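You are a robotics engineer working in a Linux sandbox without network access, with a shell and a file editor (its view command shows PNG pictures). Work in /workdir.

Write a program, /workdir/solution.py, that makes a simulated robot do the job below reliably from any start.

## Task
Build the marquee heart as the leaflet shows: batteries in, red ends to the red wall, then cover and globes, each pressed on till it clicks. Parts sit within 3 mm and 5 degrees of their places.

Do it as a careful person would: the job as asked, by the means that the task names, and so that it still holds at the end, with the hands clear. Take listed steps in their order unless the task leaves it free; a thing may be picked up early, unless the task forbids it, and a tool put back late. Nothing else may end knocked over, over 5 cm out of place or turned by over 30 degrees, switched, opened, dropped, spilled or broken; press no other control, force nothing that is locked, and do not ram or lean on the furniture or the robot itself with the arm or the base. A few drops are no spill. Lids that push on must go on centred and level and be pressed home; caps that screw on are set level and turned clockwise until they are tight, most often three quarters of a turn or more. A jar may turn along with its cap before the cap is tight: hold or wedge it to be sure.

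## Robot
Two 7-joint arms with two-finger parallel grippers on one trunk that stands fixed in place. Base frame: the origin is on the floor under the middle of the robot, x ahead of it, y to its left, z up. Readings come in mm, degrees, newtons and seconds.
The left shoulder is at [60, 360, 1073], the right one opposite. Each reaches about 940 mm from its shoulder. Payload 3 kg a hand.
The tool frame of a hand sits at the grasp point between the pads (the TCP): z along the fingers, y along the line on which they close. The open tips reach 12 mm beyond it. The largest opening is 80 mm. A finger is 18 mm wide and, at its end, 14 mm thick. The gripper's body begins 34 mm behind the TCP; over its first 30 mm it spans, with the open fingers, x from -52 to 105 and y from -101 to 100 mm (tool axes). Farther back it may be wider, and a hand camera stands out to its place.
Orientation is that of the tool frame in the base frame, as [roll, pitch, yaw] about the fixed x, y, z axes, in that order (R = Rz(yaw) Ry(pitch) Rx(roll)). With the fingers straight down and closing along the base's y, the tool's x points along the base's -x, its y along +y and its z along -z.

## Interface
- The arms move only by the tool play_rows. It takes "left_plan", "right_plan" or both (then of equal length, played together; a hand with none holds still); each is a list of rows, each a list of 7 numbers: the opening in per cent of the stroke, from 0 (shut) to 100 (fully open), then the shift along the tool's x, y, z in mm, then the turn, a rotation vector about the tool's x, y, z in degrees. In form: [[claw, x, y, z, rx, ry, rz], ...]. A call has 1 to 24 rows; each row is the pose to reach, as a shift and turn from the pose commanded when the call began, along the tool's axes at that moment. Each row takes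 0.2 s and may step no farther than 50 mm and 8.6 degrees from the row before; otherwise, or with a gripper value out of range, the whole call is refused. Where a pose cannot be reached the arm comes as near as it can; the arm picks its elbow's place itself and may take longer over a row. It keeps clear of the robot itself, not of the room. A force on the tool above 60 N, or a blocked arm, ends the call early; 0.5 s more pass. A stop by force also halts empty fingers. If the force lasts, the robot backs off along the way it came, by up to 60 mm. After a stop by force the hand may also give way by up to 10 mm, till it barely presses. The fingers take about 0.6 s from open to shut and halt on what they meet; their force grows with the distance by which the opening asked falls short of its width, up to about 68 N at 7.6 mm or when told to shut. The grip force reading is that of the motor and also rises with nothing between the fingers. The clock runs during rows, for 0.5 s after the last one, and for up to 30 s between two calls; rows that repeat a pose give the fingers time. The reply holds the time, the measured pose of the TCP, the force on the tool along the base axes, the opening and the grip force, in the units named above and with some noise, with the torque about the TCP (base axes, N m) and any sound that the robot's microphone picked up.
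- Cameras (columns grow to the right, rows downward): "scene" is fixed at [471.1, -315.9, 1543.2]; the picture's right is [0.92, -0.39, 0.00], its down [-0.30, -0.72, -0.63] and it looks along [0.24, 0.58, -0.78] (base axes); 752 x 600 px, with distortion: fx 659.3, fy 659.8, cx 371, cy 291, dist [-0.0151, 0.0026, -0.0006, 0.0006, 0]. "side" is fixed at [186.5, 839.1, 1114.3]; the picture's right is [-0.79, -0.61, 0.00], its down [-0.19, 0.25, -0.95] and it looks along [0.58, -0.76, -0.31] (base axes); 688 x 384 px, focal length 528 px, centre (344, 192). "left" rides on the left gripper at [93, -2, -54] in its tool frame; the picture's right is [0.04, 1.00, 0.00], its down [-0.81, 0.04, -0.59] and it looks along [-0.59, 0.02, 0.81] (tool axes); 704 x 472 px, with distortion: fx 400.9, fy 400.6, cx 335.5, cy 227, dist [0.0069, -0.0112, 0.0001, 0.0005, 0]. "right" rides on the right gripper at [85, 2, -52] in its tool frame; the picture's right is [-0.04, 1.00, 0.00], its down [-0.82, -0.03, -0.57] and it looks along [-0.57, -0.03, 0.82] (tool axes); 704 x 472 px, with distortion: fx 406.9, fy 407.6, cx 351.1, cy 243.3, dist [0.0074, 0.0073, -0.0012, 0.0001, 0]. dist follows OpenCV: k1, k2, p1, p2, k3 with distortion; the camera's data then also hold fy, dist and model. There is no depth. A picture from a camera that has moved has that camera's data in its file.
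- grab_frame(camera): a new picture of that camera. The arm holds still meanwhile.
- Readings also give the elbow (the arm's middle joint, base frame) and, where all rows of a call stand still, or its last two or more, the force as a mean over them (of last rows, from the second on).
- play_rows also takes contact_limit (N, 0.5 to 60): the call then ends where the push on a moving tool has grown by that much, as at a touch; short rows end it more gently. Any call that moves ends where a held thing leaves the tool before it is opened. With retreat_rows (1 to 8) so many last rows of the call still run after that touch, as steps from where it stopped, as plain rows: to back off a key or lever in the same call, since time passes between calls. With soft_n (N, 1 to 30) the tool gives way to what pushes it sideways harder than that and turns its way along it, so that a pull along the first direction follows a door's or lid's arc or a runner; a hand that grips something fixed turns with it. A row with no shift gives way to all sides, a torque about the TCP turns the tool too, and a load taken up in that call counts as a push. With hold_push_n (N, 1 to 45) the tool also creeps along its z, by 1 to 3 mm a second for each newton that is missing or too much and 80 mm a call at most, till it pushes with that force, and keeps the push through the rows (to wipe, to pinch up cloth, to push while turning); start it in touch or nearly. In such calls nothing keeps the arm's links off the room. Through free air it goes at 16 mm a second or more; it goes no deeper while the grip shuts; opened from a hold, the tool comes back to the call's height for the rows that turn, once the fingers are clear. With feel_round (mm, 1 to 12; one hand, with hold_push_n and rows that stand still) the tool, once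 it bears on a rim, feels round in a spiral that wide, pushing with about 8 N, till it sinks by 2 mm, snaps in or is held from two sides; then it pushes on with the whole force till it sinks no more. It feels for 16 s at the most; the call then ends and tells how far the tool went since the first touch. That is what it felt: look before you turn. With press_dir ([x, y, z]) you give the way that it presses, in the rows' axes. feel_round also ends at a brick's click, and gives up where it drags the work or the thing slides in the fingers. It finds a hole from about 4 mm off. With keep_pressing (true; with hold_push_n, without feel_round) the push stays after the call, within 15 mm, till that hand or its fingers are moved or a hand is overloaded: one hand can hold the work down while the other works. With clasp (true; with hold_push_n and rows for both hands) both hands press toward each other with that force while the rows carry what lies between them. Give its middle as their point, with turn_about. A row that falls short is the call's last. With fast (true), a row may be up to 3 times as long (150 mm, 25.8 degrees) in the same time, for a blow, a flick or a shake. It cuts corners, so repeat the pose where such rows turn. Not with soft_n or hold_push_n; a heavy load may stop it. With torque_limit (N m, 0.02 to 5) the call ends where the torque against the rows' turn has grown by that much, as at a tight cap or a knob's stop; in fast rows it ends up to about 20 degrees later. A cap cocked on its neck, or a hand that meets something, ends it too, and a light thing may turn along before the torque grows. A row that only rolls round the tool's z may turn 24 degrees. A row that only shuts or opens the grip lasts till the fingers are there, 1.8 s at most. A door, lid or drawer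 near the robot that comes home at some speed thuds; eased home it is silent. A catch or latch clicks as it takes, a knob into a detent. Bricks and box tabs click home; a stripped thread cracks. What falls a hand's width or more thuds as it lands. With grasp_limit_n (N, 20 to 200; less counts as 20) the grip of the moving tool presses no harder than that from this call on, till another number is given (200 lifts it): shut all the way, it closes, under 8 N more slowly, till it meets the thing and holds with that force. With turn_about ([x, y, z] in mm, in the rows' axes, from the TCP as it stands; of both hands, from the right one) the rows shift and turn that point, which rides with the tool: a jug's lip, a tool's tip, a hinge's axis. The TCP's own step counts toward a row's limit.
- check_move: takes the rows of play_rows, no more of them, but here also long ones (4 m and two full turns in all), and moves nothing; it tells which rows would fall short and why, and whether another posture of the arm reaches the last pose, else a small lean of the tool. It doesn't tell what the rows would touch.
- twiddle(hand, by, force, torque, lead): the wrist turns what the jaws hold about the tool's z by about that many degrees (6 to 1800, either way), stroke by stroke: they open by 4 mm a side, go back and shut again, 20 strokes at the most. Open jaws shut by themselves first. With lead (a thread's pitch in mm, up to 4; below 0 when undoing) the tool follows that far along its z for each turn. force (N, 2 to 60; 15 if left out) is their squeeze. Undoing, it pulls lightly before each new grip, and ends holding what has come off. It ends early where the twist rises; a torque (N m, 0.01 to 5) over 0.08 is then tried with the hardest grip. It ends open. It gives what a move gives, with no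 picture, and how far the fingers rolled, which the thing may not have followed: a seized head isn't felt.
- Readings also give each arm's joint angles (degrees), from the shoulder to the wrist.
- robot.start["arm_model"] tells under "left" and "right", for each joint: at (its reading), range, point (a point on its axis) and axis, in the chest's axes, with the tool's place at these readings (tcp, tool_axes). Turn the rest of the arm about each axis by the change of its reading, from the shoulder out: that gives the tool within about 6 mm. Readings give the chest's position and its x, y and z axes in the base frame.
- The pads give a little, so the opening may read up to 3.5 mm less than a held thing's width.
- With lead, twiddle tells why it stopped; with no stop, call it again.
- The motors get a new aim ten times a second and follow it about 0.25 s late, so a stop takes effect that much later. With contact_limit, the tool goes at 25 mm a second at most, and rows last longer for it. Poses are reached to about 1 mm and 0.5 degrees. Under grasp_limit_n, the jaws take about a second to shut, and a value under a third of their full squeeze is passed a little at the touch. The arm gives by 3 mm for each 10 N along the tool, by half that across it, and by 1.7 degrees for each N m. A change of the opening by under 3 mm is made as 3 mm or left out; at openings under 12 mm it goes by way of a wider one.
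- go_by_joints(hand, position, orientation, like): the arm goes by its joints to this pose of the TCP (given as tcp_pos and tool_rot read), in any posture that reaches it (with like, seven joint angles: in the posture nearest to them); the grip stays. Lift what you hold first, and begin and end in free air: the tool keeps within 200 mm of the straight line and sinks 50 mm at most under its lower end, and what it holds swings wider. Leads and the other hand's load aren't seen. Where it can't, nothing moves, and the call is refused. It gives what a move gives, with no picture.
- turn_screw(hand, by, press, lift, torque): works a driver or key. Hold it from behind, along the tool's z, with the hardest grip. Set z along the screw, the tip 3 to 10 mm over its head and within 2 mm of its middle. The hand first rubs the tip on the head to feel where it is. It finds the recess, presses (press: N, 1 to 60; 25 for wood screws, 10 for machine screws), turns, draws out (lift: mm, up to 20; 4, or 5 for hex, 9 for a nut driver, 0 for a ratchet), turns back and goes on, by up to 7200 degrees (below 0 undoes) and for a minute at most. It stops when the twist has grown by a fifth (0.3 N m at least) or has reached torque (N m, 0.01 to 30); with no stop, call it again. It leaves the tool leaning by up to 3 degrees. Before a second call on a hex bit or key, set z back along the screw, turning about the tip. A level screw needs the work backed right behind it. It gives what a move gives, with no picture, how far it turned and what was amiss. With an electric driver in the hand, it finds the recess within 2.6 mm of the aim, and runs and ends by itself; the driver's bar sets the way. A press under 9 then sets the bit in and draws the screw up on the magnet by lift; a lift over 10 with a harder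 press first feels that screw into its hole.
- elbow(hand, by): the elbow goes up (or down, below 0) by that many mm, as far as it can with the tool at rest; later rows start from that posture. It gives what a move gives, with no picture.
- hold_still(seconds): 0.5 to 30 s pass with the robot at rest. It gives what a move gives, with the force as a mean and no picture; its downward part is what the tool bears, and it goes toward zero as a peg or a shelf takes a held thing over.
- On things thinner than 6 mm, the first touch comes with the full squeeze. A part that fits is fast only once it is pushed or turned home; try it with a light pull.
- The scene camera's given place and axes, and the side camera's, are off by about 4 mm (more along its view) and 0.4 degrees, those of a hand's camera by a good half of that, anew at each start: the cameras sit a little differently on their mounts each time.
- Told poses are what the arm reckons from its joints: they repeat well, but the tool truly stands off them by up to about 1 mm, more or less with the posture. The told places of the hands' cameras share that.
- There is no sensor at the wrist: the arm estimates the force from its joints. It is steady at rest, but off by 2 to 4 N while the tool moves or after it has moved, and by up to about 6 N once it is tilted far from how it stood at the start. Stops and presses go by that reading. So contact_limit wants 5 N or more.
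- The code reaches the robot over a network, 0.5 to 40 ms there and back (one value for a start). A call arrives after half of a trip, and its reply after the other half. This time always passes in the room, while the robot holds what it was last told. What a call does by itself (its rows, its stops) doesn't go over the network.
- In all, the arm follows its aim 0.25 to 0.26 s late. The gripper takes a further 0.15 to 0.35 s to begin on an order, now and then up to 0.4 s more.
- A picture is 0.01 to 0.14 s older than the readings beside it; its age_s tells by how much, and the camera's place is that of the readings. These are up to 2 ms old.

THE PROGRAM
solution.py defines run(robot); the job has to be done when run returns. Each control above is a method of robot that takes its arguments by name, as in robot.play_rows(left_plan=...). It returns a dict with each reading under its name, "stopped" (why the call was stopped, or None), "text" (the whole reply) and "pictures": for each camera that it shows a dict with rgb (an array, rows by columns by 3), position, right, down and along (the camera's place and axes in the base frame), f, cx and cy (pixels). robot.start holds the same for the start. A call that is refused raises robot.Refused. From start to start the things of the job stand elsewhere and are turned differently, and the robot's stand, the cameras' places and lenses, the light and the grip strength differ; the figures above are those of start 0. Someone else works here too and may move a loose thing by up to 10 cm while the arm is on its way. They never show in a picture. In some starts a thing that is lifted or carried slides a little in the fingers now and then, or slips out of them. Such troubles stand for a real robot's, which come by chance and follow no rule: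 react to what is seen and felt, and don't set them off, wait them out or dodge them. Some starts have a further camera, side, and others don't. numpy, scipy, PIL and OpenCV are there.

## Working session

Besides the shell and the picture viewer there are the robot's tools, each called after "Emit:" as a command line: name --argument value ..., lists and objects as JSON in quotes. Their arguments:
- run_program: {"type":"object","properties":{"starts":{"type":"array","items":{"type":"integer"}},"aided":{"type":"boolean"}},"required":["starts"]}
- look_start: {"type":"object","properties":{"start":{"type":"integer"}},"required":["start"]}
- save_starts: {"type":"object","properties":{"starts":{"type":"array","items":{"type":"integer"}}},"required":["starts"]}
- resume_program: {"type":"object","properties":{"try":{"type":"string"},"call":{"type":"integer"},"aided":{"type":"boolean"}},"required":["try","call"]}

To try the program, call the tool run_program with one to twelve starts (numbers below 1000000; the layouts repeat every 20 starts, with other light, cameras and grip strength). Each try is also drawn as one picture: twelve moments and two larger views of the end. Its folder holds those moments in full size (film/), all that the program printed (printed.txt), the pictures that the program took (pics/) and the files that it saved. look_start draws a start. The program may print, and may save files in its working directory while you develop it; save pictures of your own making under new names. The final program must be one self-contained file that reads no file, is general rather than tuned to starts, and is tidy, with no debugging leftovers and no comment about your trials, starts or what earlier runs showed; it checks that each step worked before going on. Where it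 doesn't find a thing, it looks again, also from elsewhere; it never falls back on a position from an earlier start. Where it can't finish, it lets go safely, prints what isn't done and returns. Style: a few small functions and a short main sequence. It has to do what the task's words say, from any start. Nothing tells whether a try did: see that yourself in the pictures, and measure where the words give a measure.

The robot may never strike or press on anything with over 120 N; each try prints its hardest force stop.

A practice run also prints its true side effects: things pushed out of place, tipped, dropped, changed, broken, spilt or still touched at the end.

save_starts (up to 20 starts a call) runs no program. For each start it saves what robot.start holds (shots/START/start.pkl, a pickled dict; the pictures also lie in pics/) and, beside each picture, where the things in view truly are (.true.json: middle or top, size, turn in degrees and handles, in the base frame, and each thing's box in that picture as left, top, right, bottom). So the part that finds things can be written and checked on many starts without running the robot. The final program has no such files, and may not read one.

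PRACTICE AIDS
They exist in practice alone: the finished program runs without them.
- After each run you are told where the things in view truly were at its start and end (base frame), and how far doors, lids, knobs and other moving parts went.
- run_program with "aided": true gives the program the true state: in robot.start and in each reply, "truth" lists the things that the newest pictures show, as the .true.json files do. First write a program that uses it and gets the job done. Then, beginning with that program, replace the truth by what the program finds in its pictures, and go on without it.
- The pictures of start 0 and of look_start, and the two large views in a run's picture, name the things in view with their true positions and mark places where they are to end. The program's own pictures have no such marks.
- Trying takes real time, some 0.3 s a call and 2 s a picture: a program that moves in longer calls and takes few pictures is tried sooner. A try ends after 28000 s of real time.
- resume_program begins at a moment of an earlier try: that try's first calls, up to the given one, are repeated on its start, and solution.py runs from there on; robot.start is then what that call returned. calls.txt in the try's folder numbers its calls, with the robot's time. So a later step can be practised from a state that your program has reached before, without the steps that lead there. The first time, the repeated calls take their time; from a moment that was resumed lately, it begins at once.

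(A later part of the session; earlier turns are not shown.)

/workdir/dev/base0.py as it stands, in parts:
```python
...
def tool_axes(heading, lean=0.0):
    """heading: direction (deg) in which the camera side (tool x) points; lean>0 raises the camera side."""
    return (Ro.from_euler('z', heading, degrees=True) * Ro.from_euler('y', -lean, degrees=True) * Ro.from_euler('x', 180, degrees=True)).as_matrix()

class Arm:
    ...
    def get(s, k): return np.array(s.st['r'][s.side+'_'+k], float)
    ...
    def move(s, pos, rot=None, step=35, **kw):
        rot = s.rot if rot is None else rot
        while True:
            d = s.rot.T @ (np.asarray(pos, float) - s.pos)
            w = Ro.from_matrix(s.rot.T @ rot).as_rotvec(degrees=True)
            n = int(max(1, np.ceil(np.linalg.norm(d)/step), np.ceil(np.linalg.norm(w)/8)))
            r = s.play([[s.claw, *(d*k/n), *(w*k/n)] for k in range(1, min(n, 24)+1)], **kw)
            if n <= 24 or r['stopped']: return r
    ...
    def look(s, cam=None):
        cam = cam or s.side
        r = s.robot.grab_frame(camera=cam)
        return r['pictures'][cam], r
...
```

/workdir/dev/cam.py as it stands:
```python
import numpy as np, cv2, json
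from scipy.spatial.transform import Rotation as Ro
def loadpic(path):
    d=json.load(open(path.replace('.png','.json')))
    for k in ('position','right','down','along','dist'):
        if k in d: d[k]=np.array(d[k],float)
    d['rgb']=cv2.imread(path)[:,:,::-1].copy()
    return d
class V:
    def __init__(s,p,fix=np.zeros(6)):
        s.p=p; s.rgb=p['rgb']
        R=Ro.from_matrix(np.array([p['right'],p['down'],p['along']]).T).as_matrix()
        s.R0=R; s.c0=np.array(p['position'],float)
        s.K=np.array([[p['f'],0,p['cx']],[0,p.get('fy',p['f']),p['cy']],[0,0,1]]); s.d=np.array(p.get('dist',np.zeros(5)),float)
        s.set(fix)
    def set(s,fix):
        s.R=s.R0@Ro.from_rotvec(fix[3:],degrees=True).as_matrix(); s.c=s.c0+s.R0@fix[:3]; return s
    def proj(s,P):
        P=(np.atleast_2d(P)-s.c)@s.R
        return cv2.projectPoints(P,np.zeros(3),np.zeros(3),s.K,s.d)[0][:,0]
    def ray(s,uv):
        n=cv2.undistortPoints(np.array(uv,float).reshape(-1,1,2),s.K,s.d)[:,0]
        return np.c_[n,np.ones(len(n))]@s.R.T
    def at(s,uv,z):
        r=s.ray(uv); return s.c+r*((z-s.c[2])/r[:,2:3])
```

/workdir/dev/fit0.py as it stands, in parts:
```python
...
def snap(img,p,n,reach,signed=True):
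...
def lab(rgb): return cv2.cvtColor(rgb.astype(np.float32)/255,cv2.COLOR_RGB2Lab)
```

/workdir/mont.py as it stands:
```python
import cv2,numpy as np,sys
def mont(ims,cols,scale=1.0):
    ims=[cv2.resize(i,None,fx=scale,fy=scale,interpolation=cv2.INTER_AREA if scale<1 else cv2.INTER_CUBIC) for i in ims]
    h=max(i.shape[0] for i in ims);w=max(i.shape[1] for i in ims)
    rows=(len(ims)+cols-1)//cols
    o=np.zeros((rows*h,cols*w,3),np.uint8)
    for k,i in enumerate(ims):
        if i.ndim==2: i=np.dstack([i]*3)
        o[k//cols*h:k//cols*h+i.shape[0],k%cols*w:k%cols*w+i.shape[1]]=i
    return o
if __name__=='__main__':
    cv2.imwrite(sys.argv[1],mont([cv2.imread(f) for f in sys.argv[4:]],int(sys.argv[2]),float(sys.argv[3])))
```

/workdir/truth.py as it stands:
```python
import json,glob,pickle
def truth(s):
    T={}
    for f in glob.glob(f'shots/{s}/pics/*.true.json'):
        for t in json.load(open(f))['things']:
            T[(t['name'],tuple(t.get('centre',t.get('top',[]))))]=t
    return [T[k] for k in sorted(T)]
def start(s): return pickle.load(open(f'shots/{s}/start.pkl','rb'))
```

View /workdir/tmp/a.png

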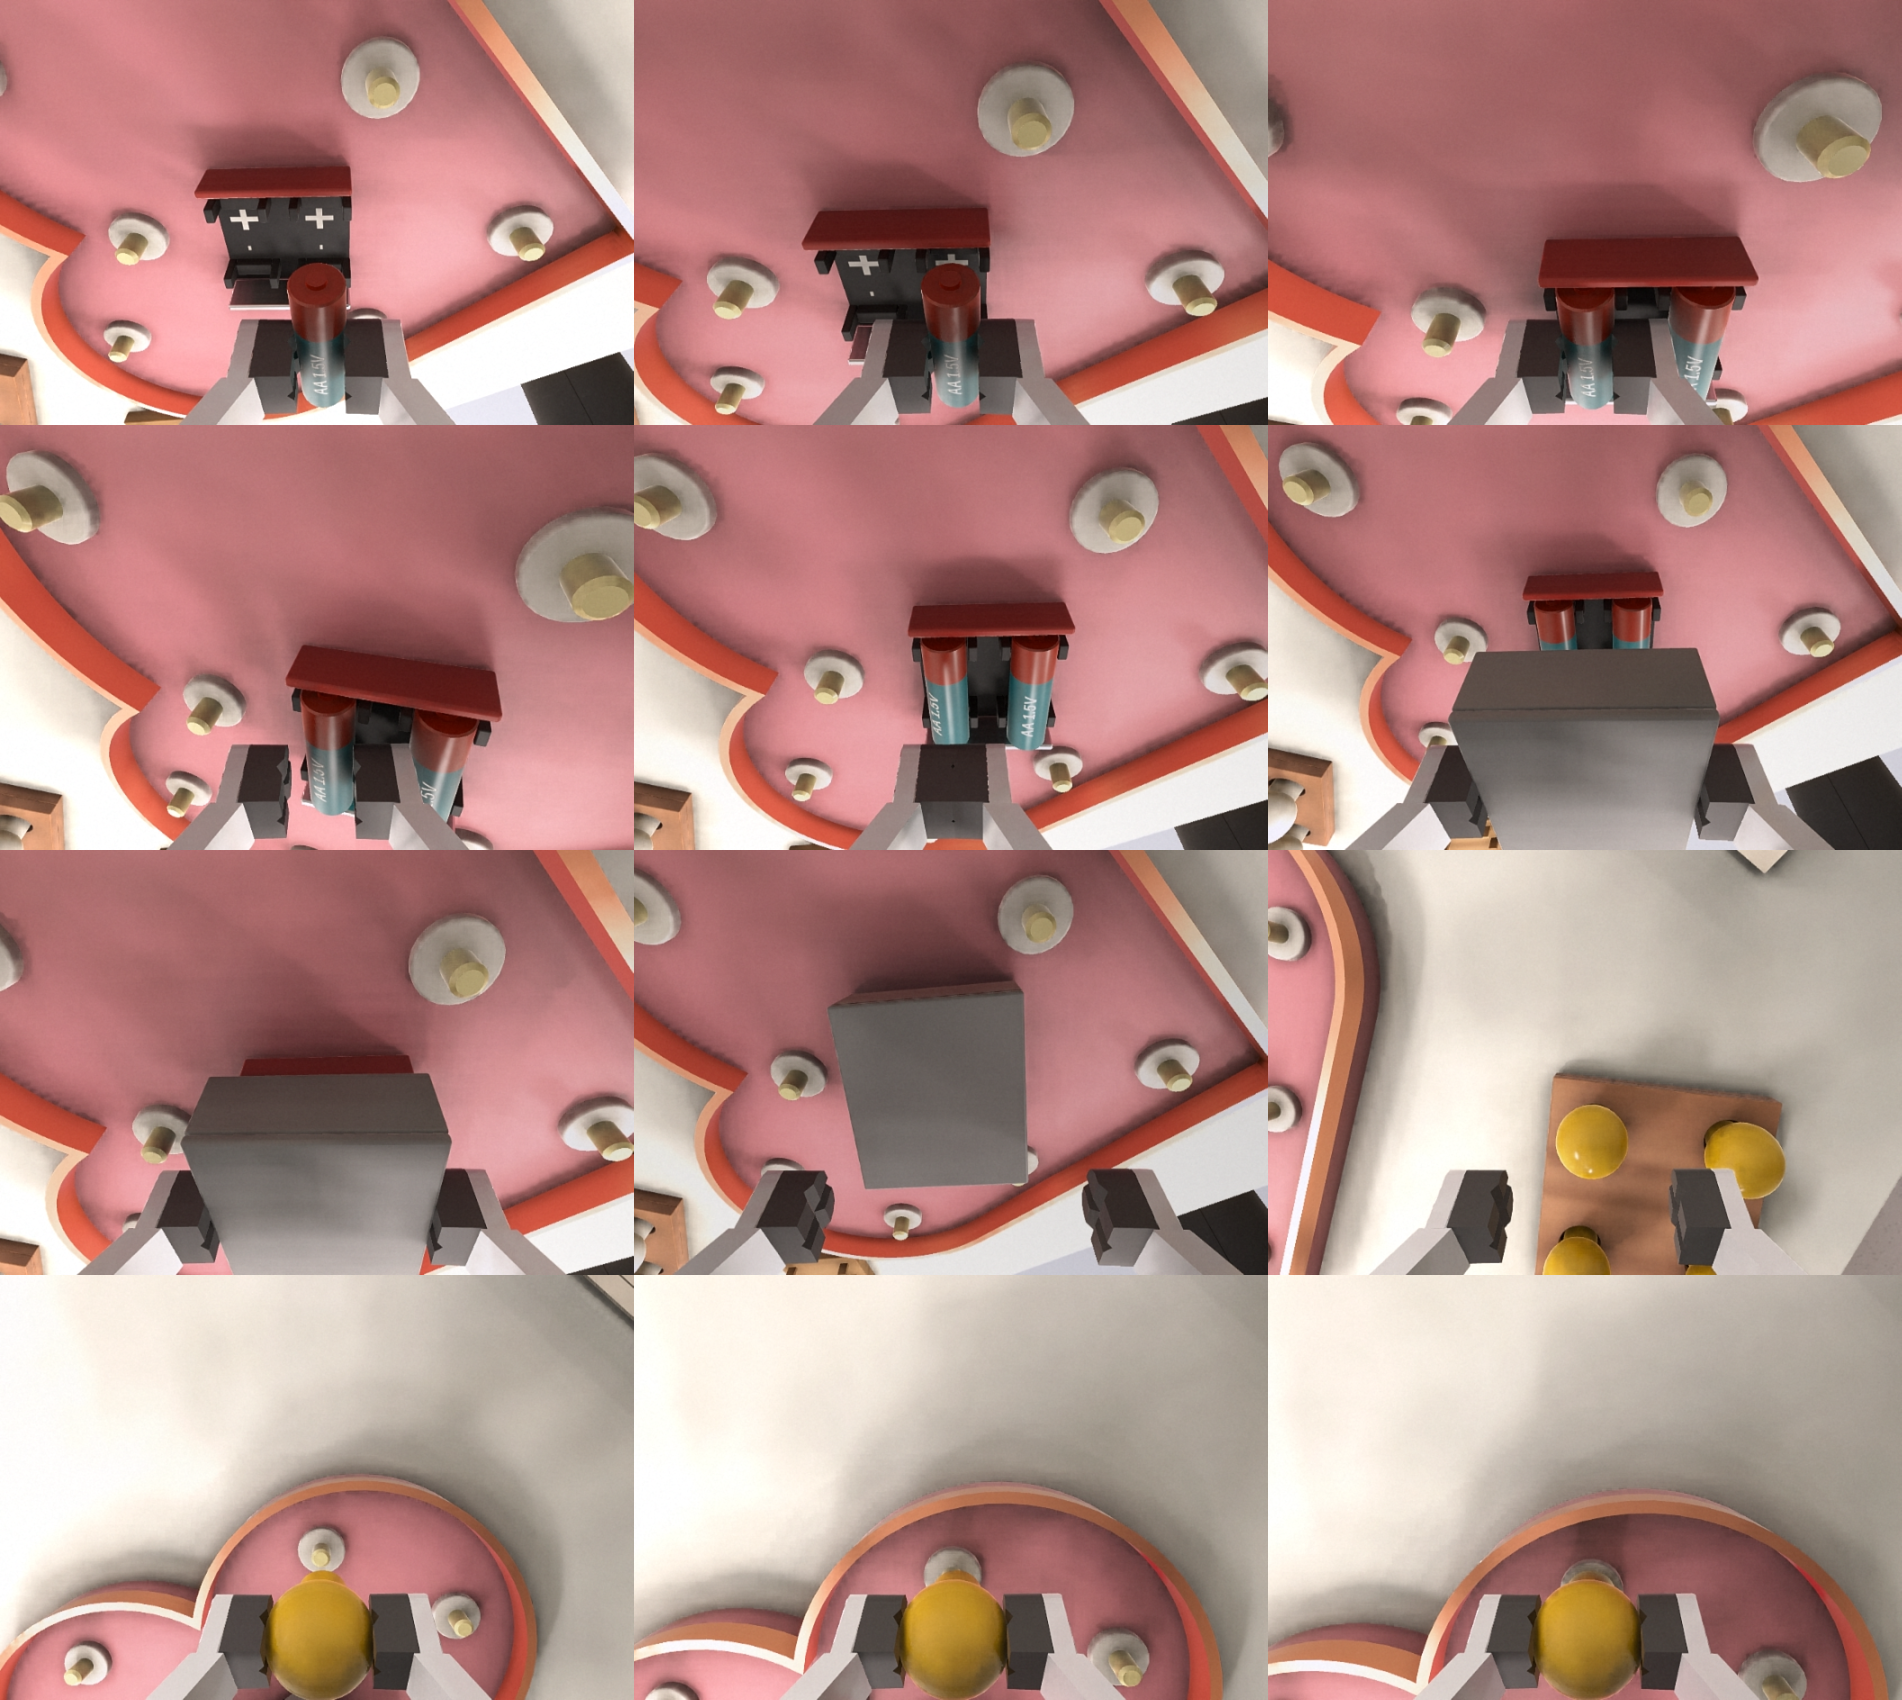

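```bash
cd /workdir; grep -n heard runs/004_start4/printed.txt | cut -c1-20; cat > dev/m3.py <<'E'
import sys; sys.path.insert(0,'dev'); sys.path.insert(0,'.')
from fit0 import *
from truth import *
from mont import mont
np.set_printoptions(precision=2,suppress=True,linewidth=150)
def model(w,xf,yb,zb):
    P=[];T=[]
    for s in (-1,1):
        y=s*(w/2+yb)
        for z in np.linspace(zb+1.5,zb+13,20): P.append((xf,y,z));T.append((0,0,s))
        for x in np.linspace(xf-1.5,xf-14,20): P.append((x,y,zb));T.append((s,0,0))
    return np.array(P),np.array(T,float)
def cal(p,pos,rot,w,m):
    v=V(p); R=Ro.from_euler('xyz',rot,degrees=True).as_matrix(); P,T=model(w,*m); P=P@R.T+pos; T=T@R.T
    g=lab(v.rgb)[...,0]; d=np.zeros(3)
    for reach in (22,8,3,2):
        uv=v.proj(P-R@d); t=v.proj(P-R@d+T*.1)-uv; n=np.c_[-t[:,1],t[:,0]]; n/=np.linalg.norm(n,axis=1)[:,None]
        off,wt=snap(g,uv,n,reach); e=uv+n*off[:,None]; ok=(wt>2)&(e[:,1]<468)
        s=least_squares(lambda d:np.r_[np.sum((v.proj(P-R@d)-e)*n,1)[ok],d*.05],d,loss='soft_l1',f_scale=.3); d=s.x
    im=v.rgb[:,:,::-1].copy()
    for q in v.proj(P-R@d): cv2.circle(im,(int(round(q[0])),int(round(q[1]))),0,(0,0,255))
    return d,np.median(abs(s.fun)),(abs(s.fun[:-3])<.7).sum(),im
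if __name__=='__main__':
  m=np.array([9,9.,-6])
  for it in range(2):
    D=[];ims=[]
    for s in range(40):
        d=start(s)
        for h in ('left','right'):
            r=cal(d['pictures'][h],np.array(d[h+'_tcp_pos']),d[h+'_tool_rot'],80,m); D.append([*r[0],r[1],r[2]]); ims.append(r[3][280:])
    D=np.array(D); print(m,D.mean(0),np.median(D,0),D.std(0)); 
    m[0]-=D[:,0].mean(); m[2]-=D[:,2].mean()
  k=np.argsort(D[:,4]); print(D[k[:8]]); cv2.imwrite('tmp/a.png',mont([ims[i] for i in k[:8]],2))
  P='runs/004_start4/pics/'
  for n,pos,rot,w in [('013',[658.9,-212.2,796],[-179.9,0,-54.3],12.2),('119',[689.1,-407.7,811.9],[-179.6,-28.1,9.4],44.2),('128',[772.6,-207.6,813.7],[179.6,-27.9,10.3],25.8)]:
    print(w,cal(loadpic(P+n+'_right.png'),np.array(pos),rot,w,m)[:3])
  d=start(4);h='right';print(cal(d['pictures'][h],np.array(d[h+'_tcp_pos']),d[h+'_tool_rot'],80,m)[:3])
  v=V(d['pictures'][h]); print('BA',Ro.from_euler('xyz',d[h+'_tool_rot'],degrees=True).as_matrix().T@v.R@[1.73,-1.11,2.4])
E
python3 dev/m3.py
```

```text
19:dn t 28.8 [ 660.1
46:dn t 63.4 [ 681.8
[ 9.  9. -6.] [-1.07  0.28 -0.66  0.21 66.91] [-1.09  0.3  -0.53  0.14 71.5 ] [ 1.79  1.46  1.99  0.15 13.48]
[10.07  9.   -5.34] [ 0.    0.28 -0.02  0.22 66.85] [-0.01  0.3  -0.01  0.14 71.5 ] [ 1.79  1.46  1.98  0.15 13.65]
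[[-2.36  0.5   0.01  0.08 24.  ]
 [-0.19 -0.62 -0.01  0.13 28.  ]
 [ 0.08  0.47 -0.    0.08 35.  ]
 [ 1.02  1.77  1.02  0.08 37.  ]
 [-1.38 -1.35  2.99  0.73 37.  ]
 [-1.24 -0.82  4.19  0.09 40.  ]
 [ 0.58 -0.78  0.43  0.06 42.  ]
 [ 0.63 -1.85  2.28  0.08 45.  ]]
12.2 (array([-2.2 ,  1.23,  0.52]), np.float64(0.15530536413207666), np.int64(49))
44.2 (array([-0.68,  0.88,  1.02]), np.float64(0.4397050910295809), np.int64(57))
25.8 (array([-1.6 ,  1.06,  0.98]), np.float64(0.44927971240004577), np.int64(53))
(array([-0.5 ,  1.06,  0.99]), np.float64(0.3941521127006582), np.int64(69))
BA [-0.65  1.64  2.62]
```

View /workdir/tmp/a.png

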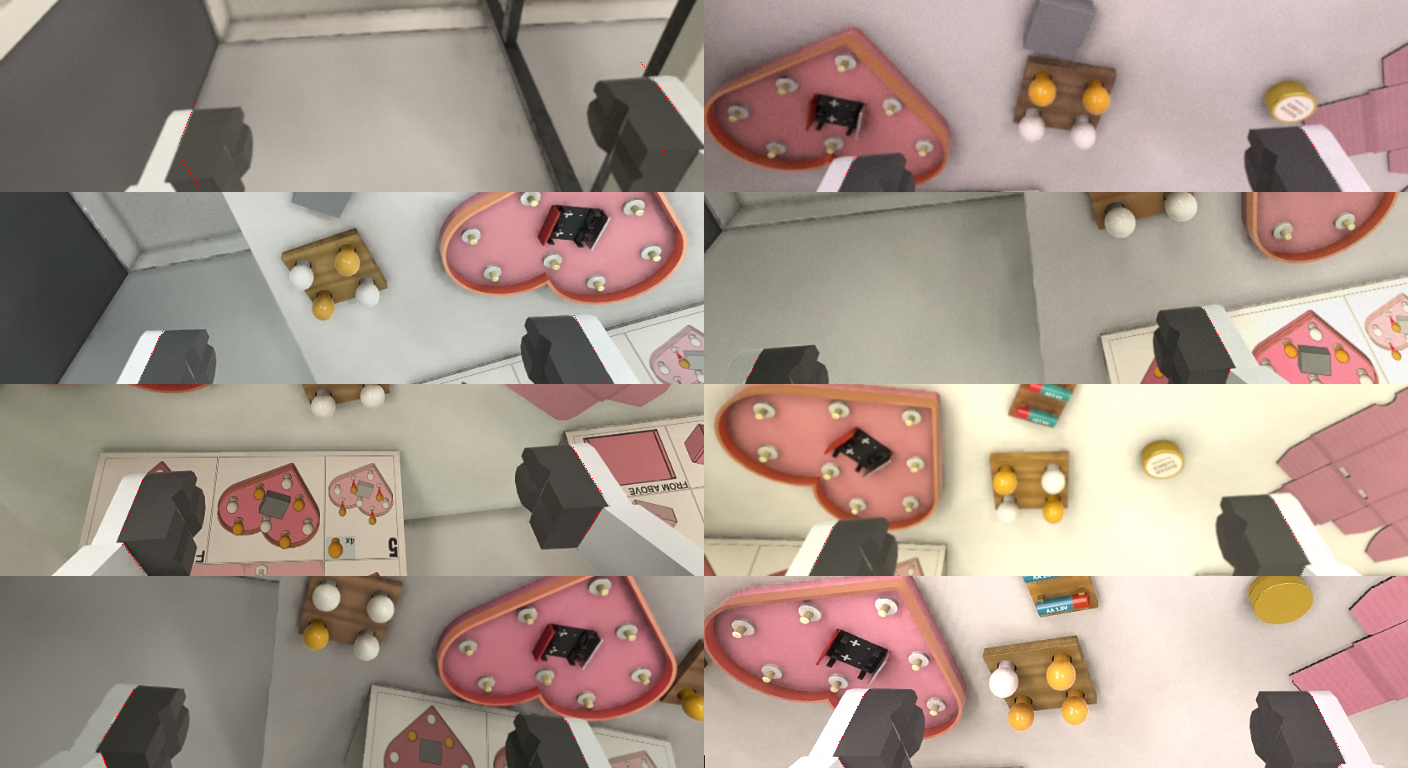

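```bash
cd /workdir; cat > dev/m4.py <<'E'
import sys; sys.path.insert(0,'dev'); sys.path.insert(0,'.')
from fit0 import *
from truth import *
from mont import mont
np.set_printoptions(precision=2,suppress=True,linewidth=150)
def model(w,m):
    P=[];Q=[]
    for s in (-1,1):
        A=np.array([m[0],s*(w/2+m[1]),m[2]]);B=np.array([m[3],s*(w/2+m[4]),m[5]])
        for t in np.linspace(.1,.9,20): P.append(A+(B-A)*t);Q.append((0,s,0))
        for t in np.linspace(1,7,14): P.append(B-[0,s*t,0]);Q.append((0,0,1))
    P=np.array(P);Q=np.array(Q,float); T=np.where(Q[:,1:2]!=0,[[0,0,1.]],[[0,1.,0]])
    return P,T,Q
def obs(v,R,pos,w,m,d,reach):
    P,T,Q=model(w,m); f=lambda P:v.proj((P-d)@R.T+pos)
    uv=f(P); t=f(P+T*.1)-uv; n=np.c_[-t[:,1],t[:,0]]; n/=np.linalg.norm(n,axis=1)[:,None]; n*=np.sign(np.sum(n*(f(P+Q*.1)-uv),1))[:,None]
    off,wt=snap(lab(v.rgb)[...,0],uv,n,reach); e=uv+n*off[:,None]; ok=(wt>2)&(e[:,1]<468)
    return lambda m,d:np.sum((v.proj((model(w,m)[0]-d)@R.T+pos)-e)*n,1)[ok]
E=lambda r:Ro.from_euler('xyz',r,degrees=True).as_matrix()
P='runs/004_start4/pics/'
S=[(V(loadpic(P+n+'_right.png')),E(rot),np.array(pos),w) for n,pos,rot,w in [('013',[658.9,-212.2,796],[-179.9,0,-54.3],12.2),('119',[689.1,-407.7,811.9],[-179.6,-28.1,9.4],44.2),('128',[772.6,-207.6,813.7],[179.6,-27.9,10.3],25.8),('035',[657.7,-212.9,791.2],[-179.9,.1,-54.2],17.3)]]
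S+=[(V(loadpic('runs/003_start4/pics/'+n+'_right.png')),E(rot),np.array(pos),79.9) for n,pos,rot in [('026',[661.4,-438.2,799.6],[179.8,0,-.2]),('023',[721.8,-437.6,799.7],[-179.8,-30.2,.3]),('006',[668.5,-206.6,809.5],[-180,.3,179.7])]]
m=np.array([10,9,-5.3,10,9,10.]); d=np.array([-.5,1.1,1])
for reach in (8,3,2):
    O=[obs(*s,m,d,reach) for s in S]
    s=least_squares(lambda x:np.concatenate([o(x[:6],np.array([d[0],x[6],d[2]])) for o in O]+[[x[2]+5.3]]),np.r_[m,d[1]],loss='soft_l1',f_scale=.3); m=s.x[:6]; d[1]=s.x[6]; print(s.x,np.median(abs(s.fun)))
for it in range(2):
    D=[]
    for k in range(40):
        st=start(k)
        for h in ('left','right'):
            d=np.zeros(3); v=V(st['pictures'][h])
            for reach in (28,8,3):
                o=obs(v,E(st[h+'_tool_rot']),np.array(st[h+'_tcp_pos']),80,m,d,reach)
                s=least_squares(lambda d:np.r_[o(m,d),d*.05],d,loss='soft_l1',f_scale=.3); d=s.x
            D.append([*d,np.median(abs(s.fun)),(abs(s.fun)<1.5).sum()-3])
    D=np.array(D); print(m,D.mean(0),np.median(D,0),D.std(0)); g=D[D[:,4]>50].mean(0)
    m[[0,3]]-=g[0]; m[[2,5]]-=g[2]
print(D[np.argsort(D[:,4])[:6]],D[9], abs(D).max(0))
E
python3 dev/m4.py
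```

```text
[ 9.41  9.57 -5.3   9.05  9.54  9.26  1.08] 0.5811968261556477
[ 9.41  9.52 -5.3   9.1   9.62  9.23  1.08] 0.5176530702033254
[ 9.41  9.54 -5.3   9.3   9.56  9.07  1.1 ] 0.42675345310923096
[ 9.41  9.54 -5.3   9.3   9.56  9.07] [ 0.17  0.29 -0.6   0.14 65.33] [ 0.14  0.35 -0.74  0.12 68.  ] [1.82 1.44 2.23 0.14 7.56]
[ 9.27  9.54 -4.85  9.16  9.56  9.52] [ 0.02  0.29 -0.14  0.14 65.38] [-0.    0.35 -0.29  0.12 68.  ] [1.81 1.44 2.22 0.1  7.23]
[[ 3.38  4.64 -8.38  0.96 19.  ]
 [-1.88 -0.06 -2.93  0.22 34.  ]
 [ 1.24 -3.55  1.21  0.08 52.  ]
 [ 0.17 -0.63  0.21  0.08 54.  ]
 [ 2.28  1.93 -0.96  0.1  54.  ]
 [ 1.05  1.84  1.01  0.22 57.  ]] [-0.5   1.03  0.76  0.11 68.  ] [ 4.43  4.64  8.38  0.96 68.  ]
```

```bash
cd /workdir; sed -i "s/('013',\[658.9,-212.2,796\],\[-179.9,0,-54.3\],12.2),//; s/('128',\[772.6,-207.6,813.7\],\[179.6,-27.9,10.3\],25.8),//" dev/m4.py; python3 dev/m4.py | head -5
cat dev/base0.py > solution.py; cat >> solution.py <<'E'
def run(robot):
    st = {'r': robot.start}
    L, R = Arm(robot,'left',st), Arm(robot,'right',st)
    log=[]; T={}
    def shot(a,tag):
        p,r=a.look(); log.append(dict(tag=tag,side=a.side,pic={k:v for k,v in p.items()},pos=a.pos,rot=a.rot,w=float(a.get('grip_width')),truth=r['truth'],q=a.get('joint angles')))
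        for t in r['truth']:
            if 'centre' in t: T[(t['name'],tuple(t['centre']))]=t
    for a,s in ((L,1),(R,-1)):
        a.move([560,330*s,1120],tool_axes(180))
    for a,s in ((L,1),(R,-1)):
        a.move([620,330*s,1150],tool_axes(90*s)); a.move([700,230*s,1150],tool_axes(0,18)); shot(a,'survey')
    for a,o,s in ((L,R,1),(R,L,-1)):
        o.move([620,-520*s,1150],tool_axes(0,18))
        a.move([740,40*s,1150],tool_axes(-15*s,45)); shot(a,'far')
        for t in list(T.values()):
            c=np.array(t['centre']); d=c[:2]-[60,360*s]; h=np.degrees(np.arctan2(d[1],d[0])); u=np.r_[d/np.linalg.norm(d),0]
            if t['name']=='marquee heart':
                a.move(c+[0,0,130]-u*20,tool_axes(h,25)); shot(a,'heart')
            elif t['name'] in('globe holder','battery cover','battery rest') and (c[1]-[x for x in T.values() if x['name']=='marquee heart'][0]['centre'][1])*s>0:
                a.move(c+[0,0,100]-u*10,tool_axes(h,20)); shot(a,t['name'])
        a.move([650,300*s,1100])
    pickle.dump(log,open('log.pkl','wb'))
E
```

```text
[ 9.35  9.49 -5.3   8.88  9.52  9.38  0.96] 0.5223814910906432
[ 9.32  9.46 -5.3   8.98  9.55  9.31  0.95] 0.4839967832438431
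[ 9.31  9.46 -5.3   8.99  9.55  9.28  0.95] 0.46259710667155424
[ 9.31  9.46 -5.3   8.99  9.55  9.28] [-0.1   0.28 -0.41  0.16 65.34] [-0.13  0.35 -0.55  0.13 68.  ] [1.82 1.43 2.22 0.13 7.47]
[ 9.44  9.46 -5.04  9.12  9.55  9.55] [ 0.02  0.29 -0.15  0.15 65.36] [-0.    0.35 -0.29  0.13 68.  ] [1.81 1.44 2.23 0.1  7.16]
```

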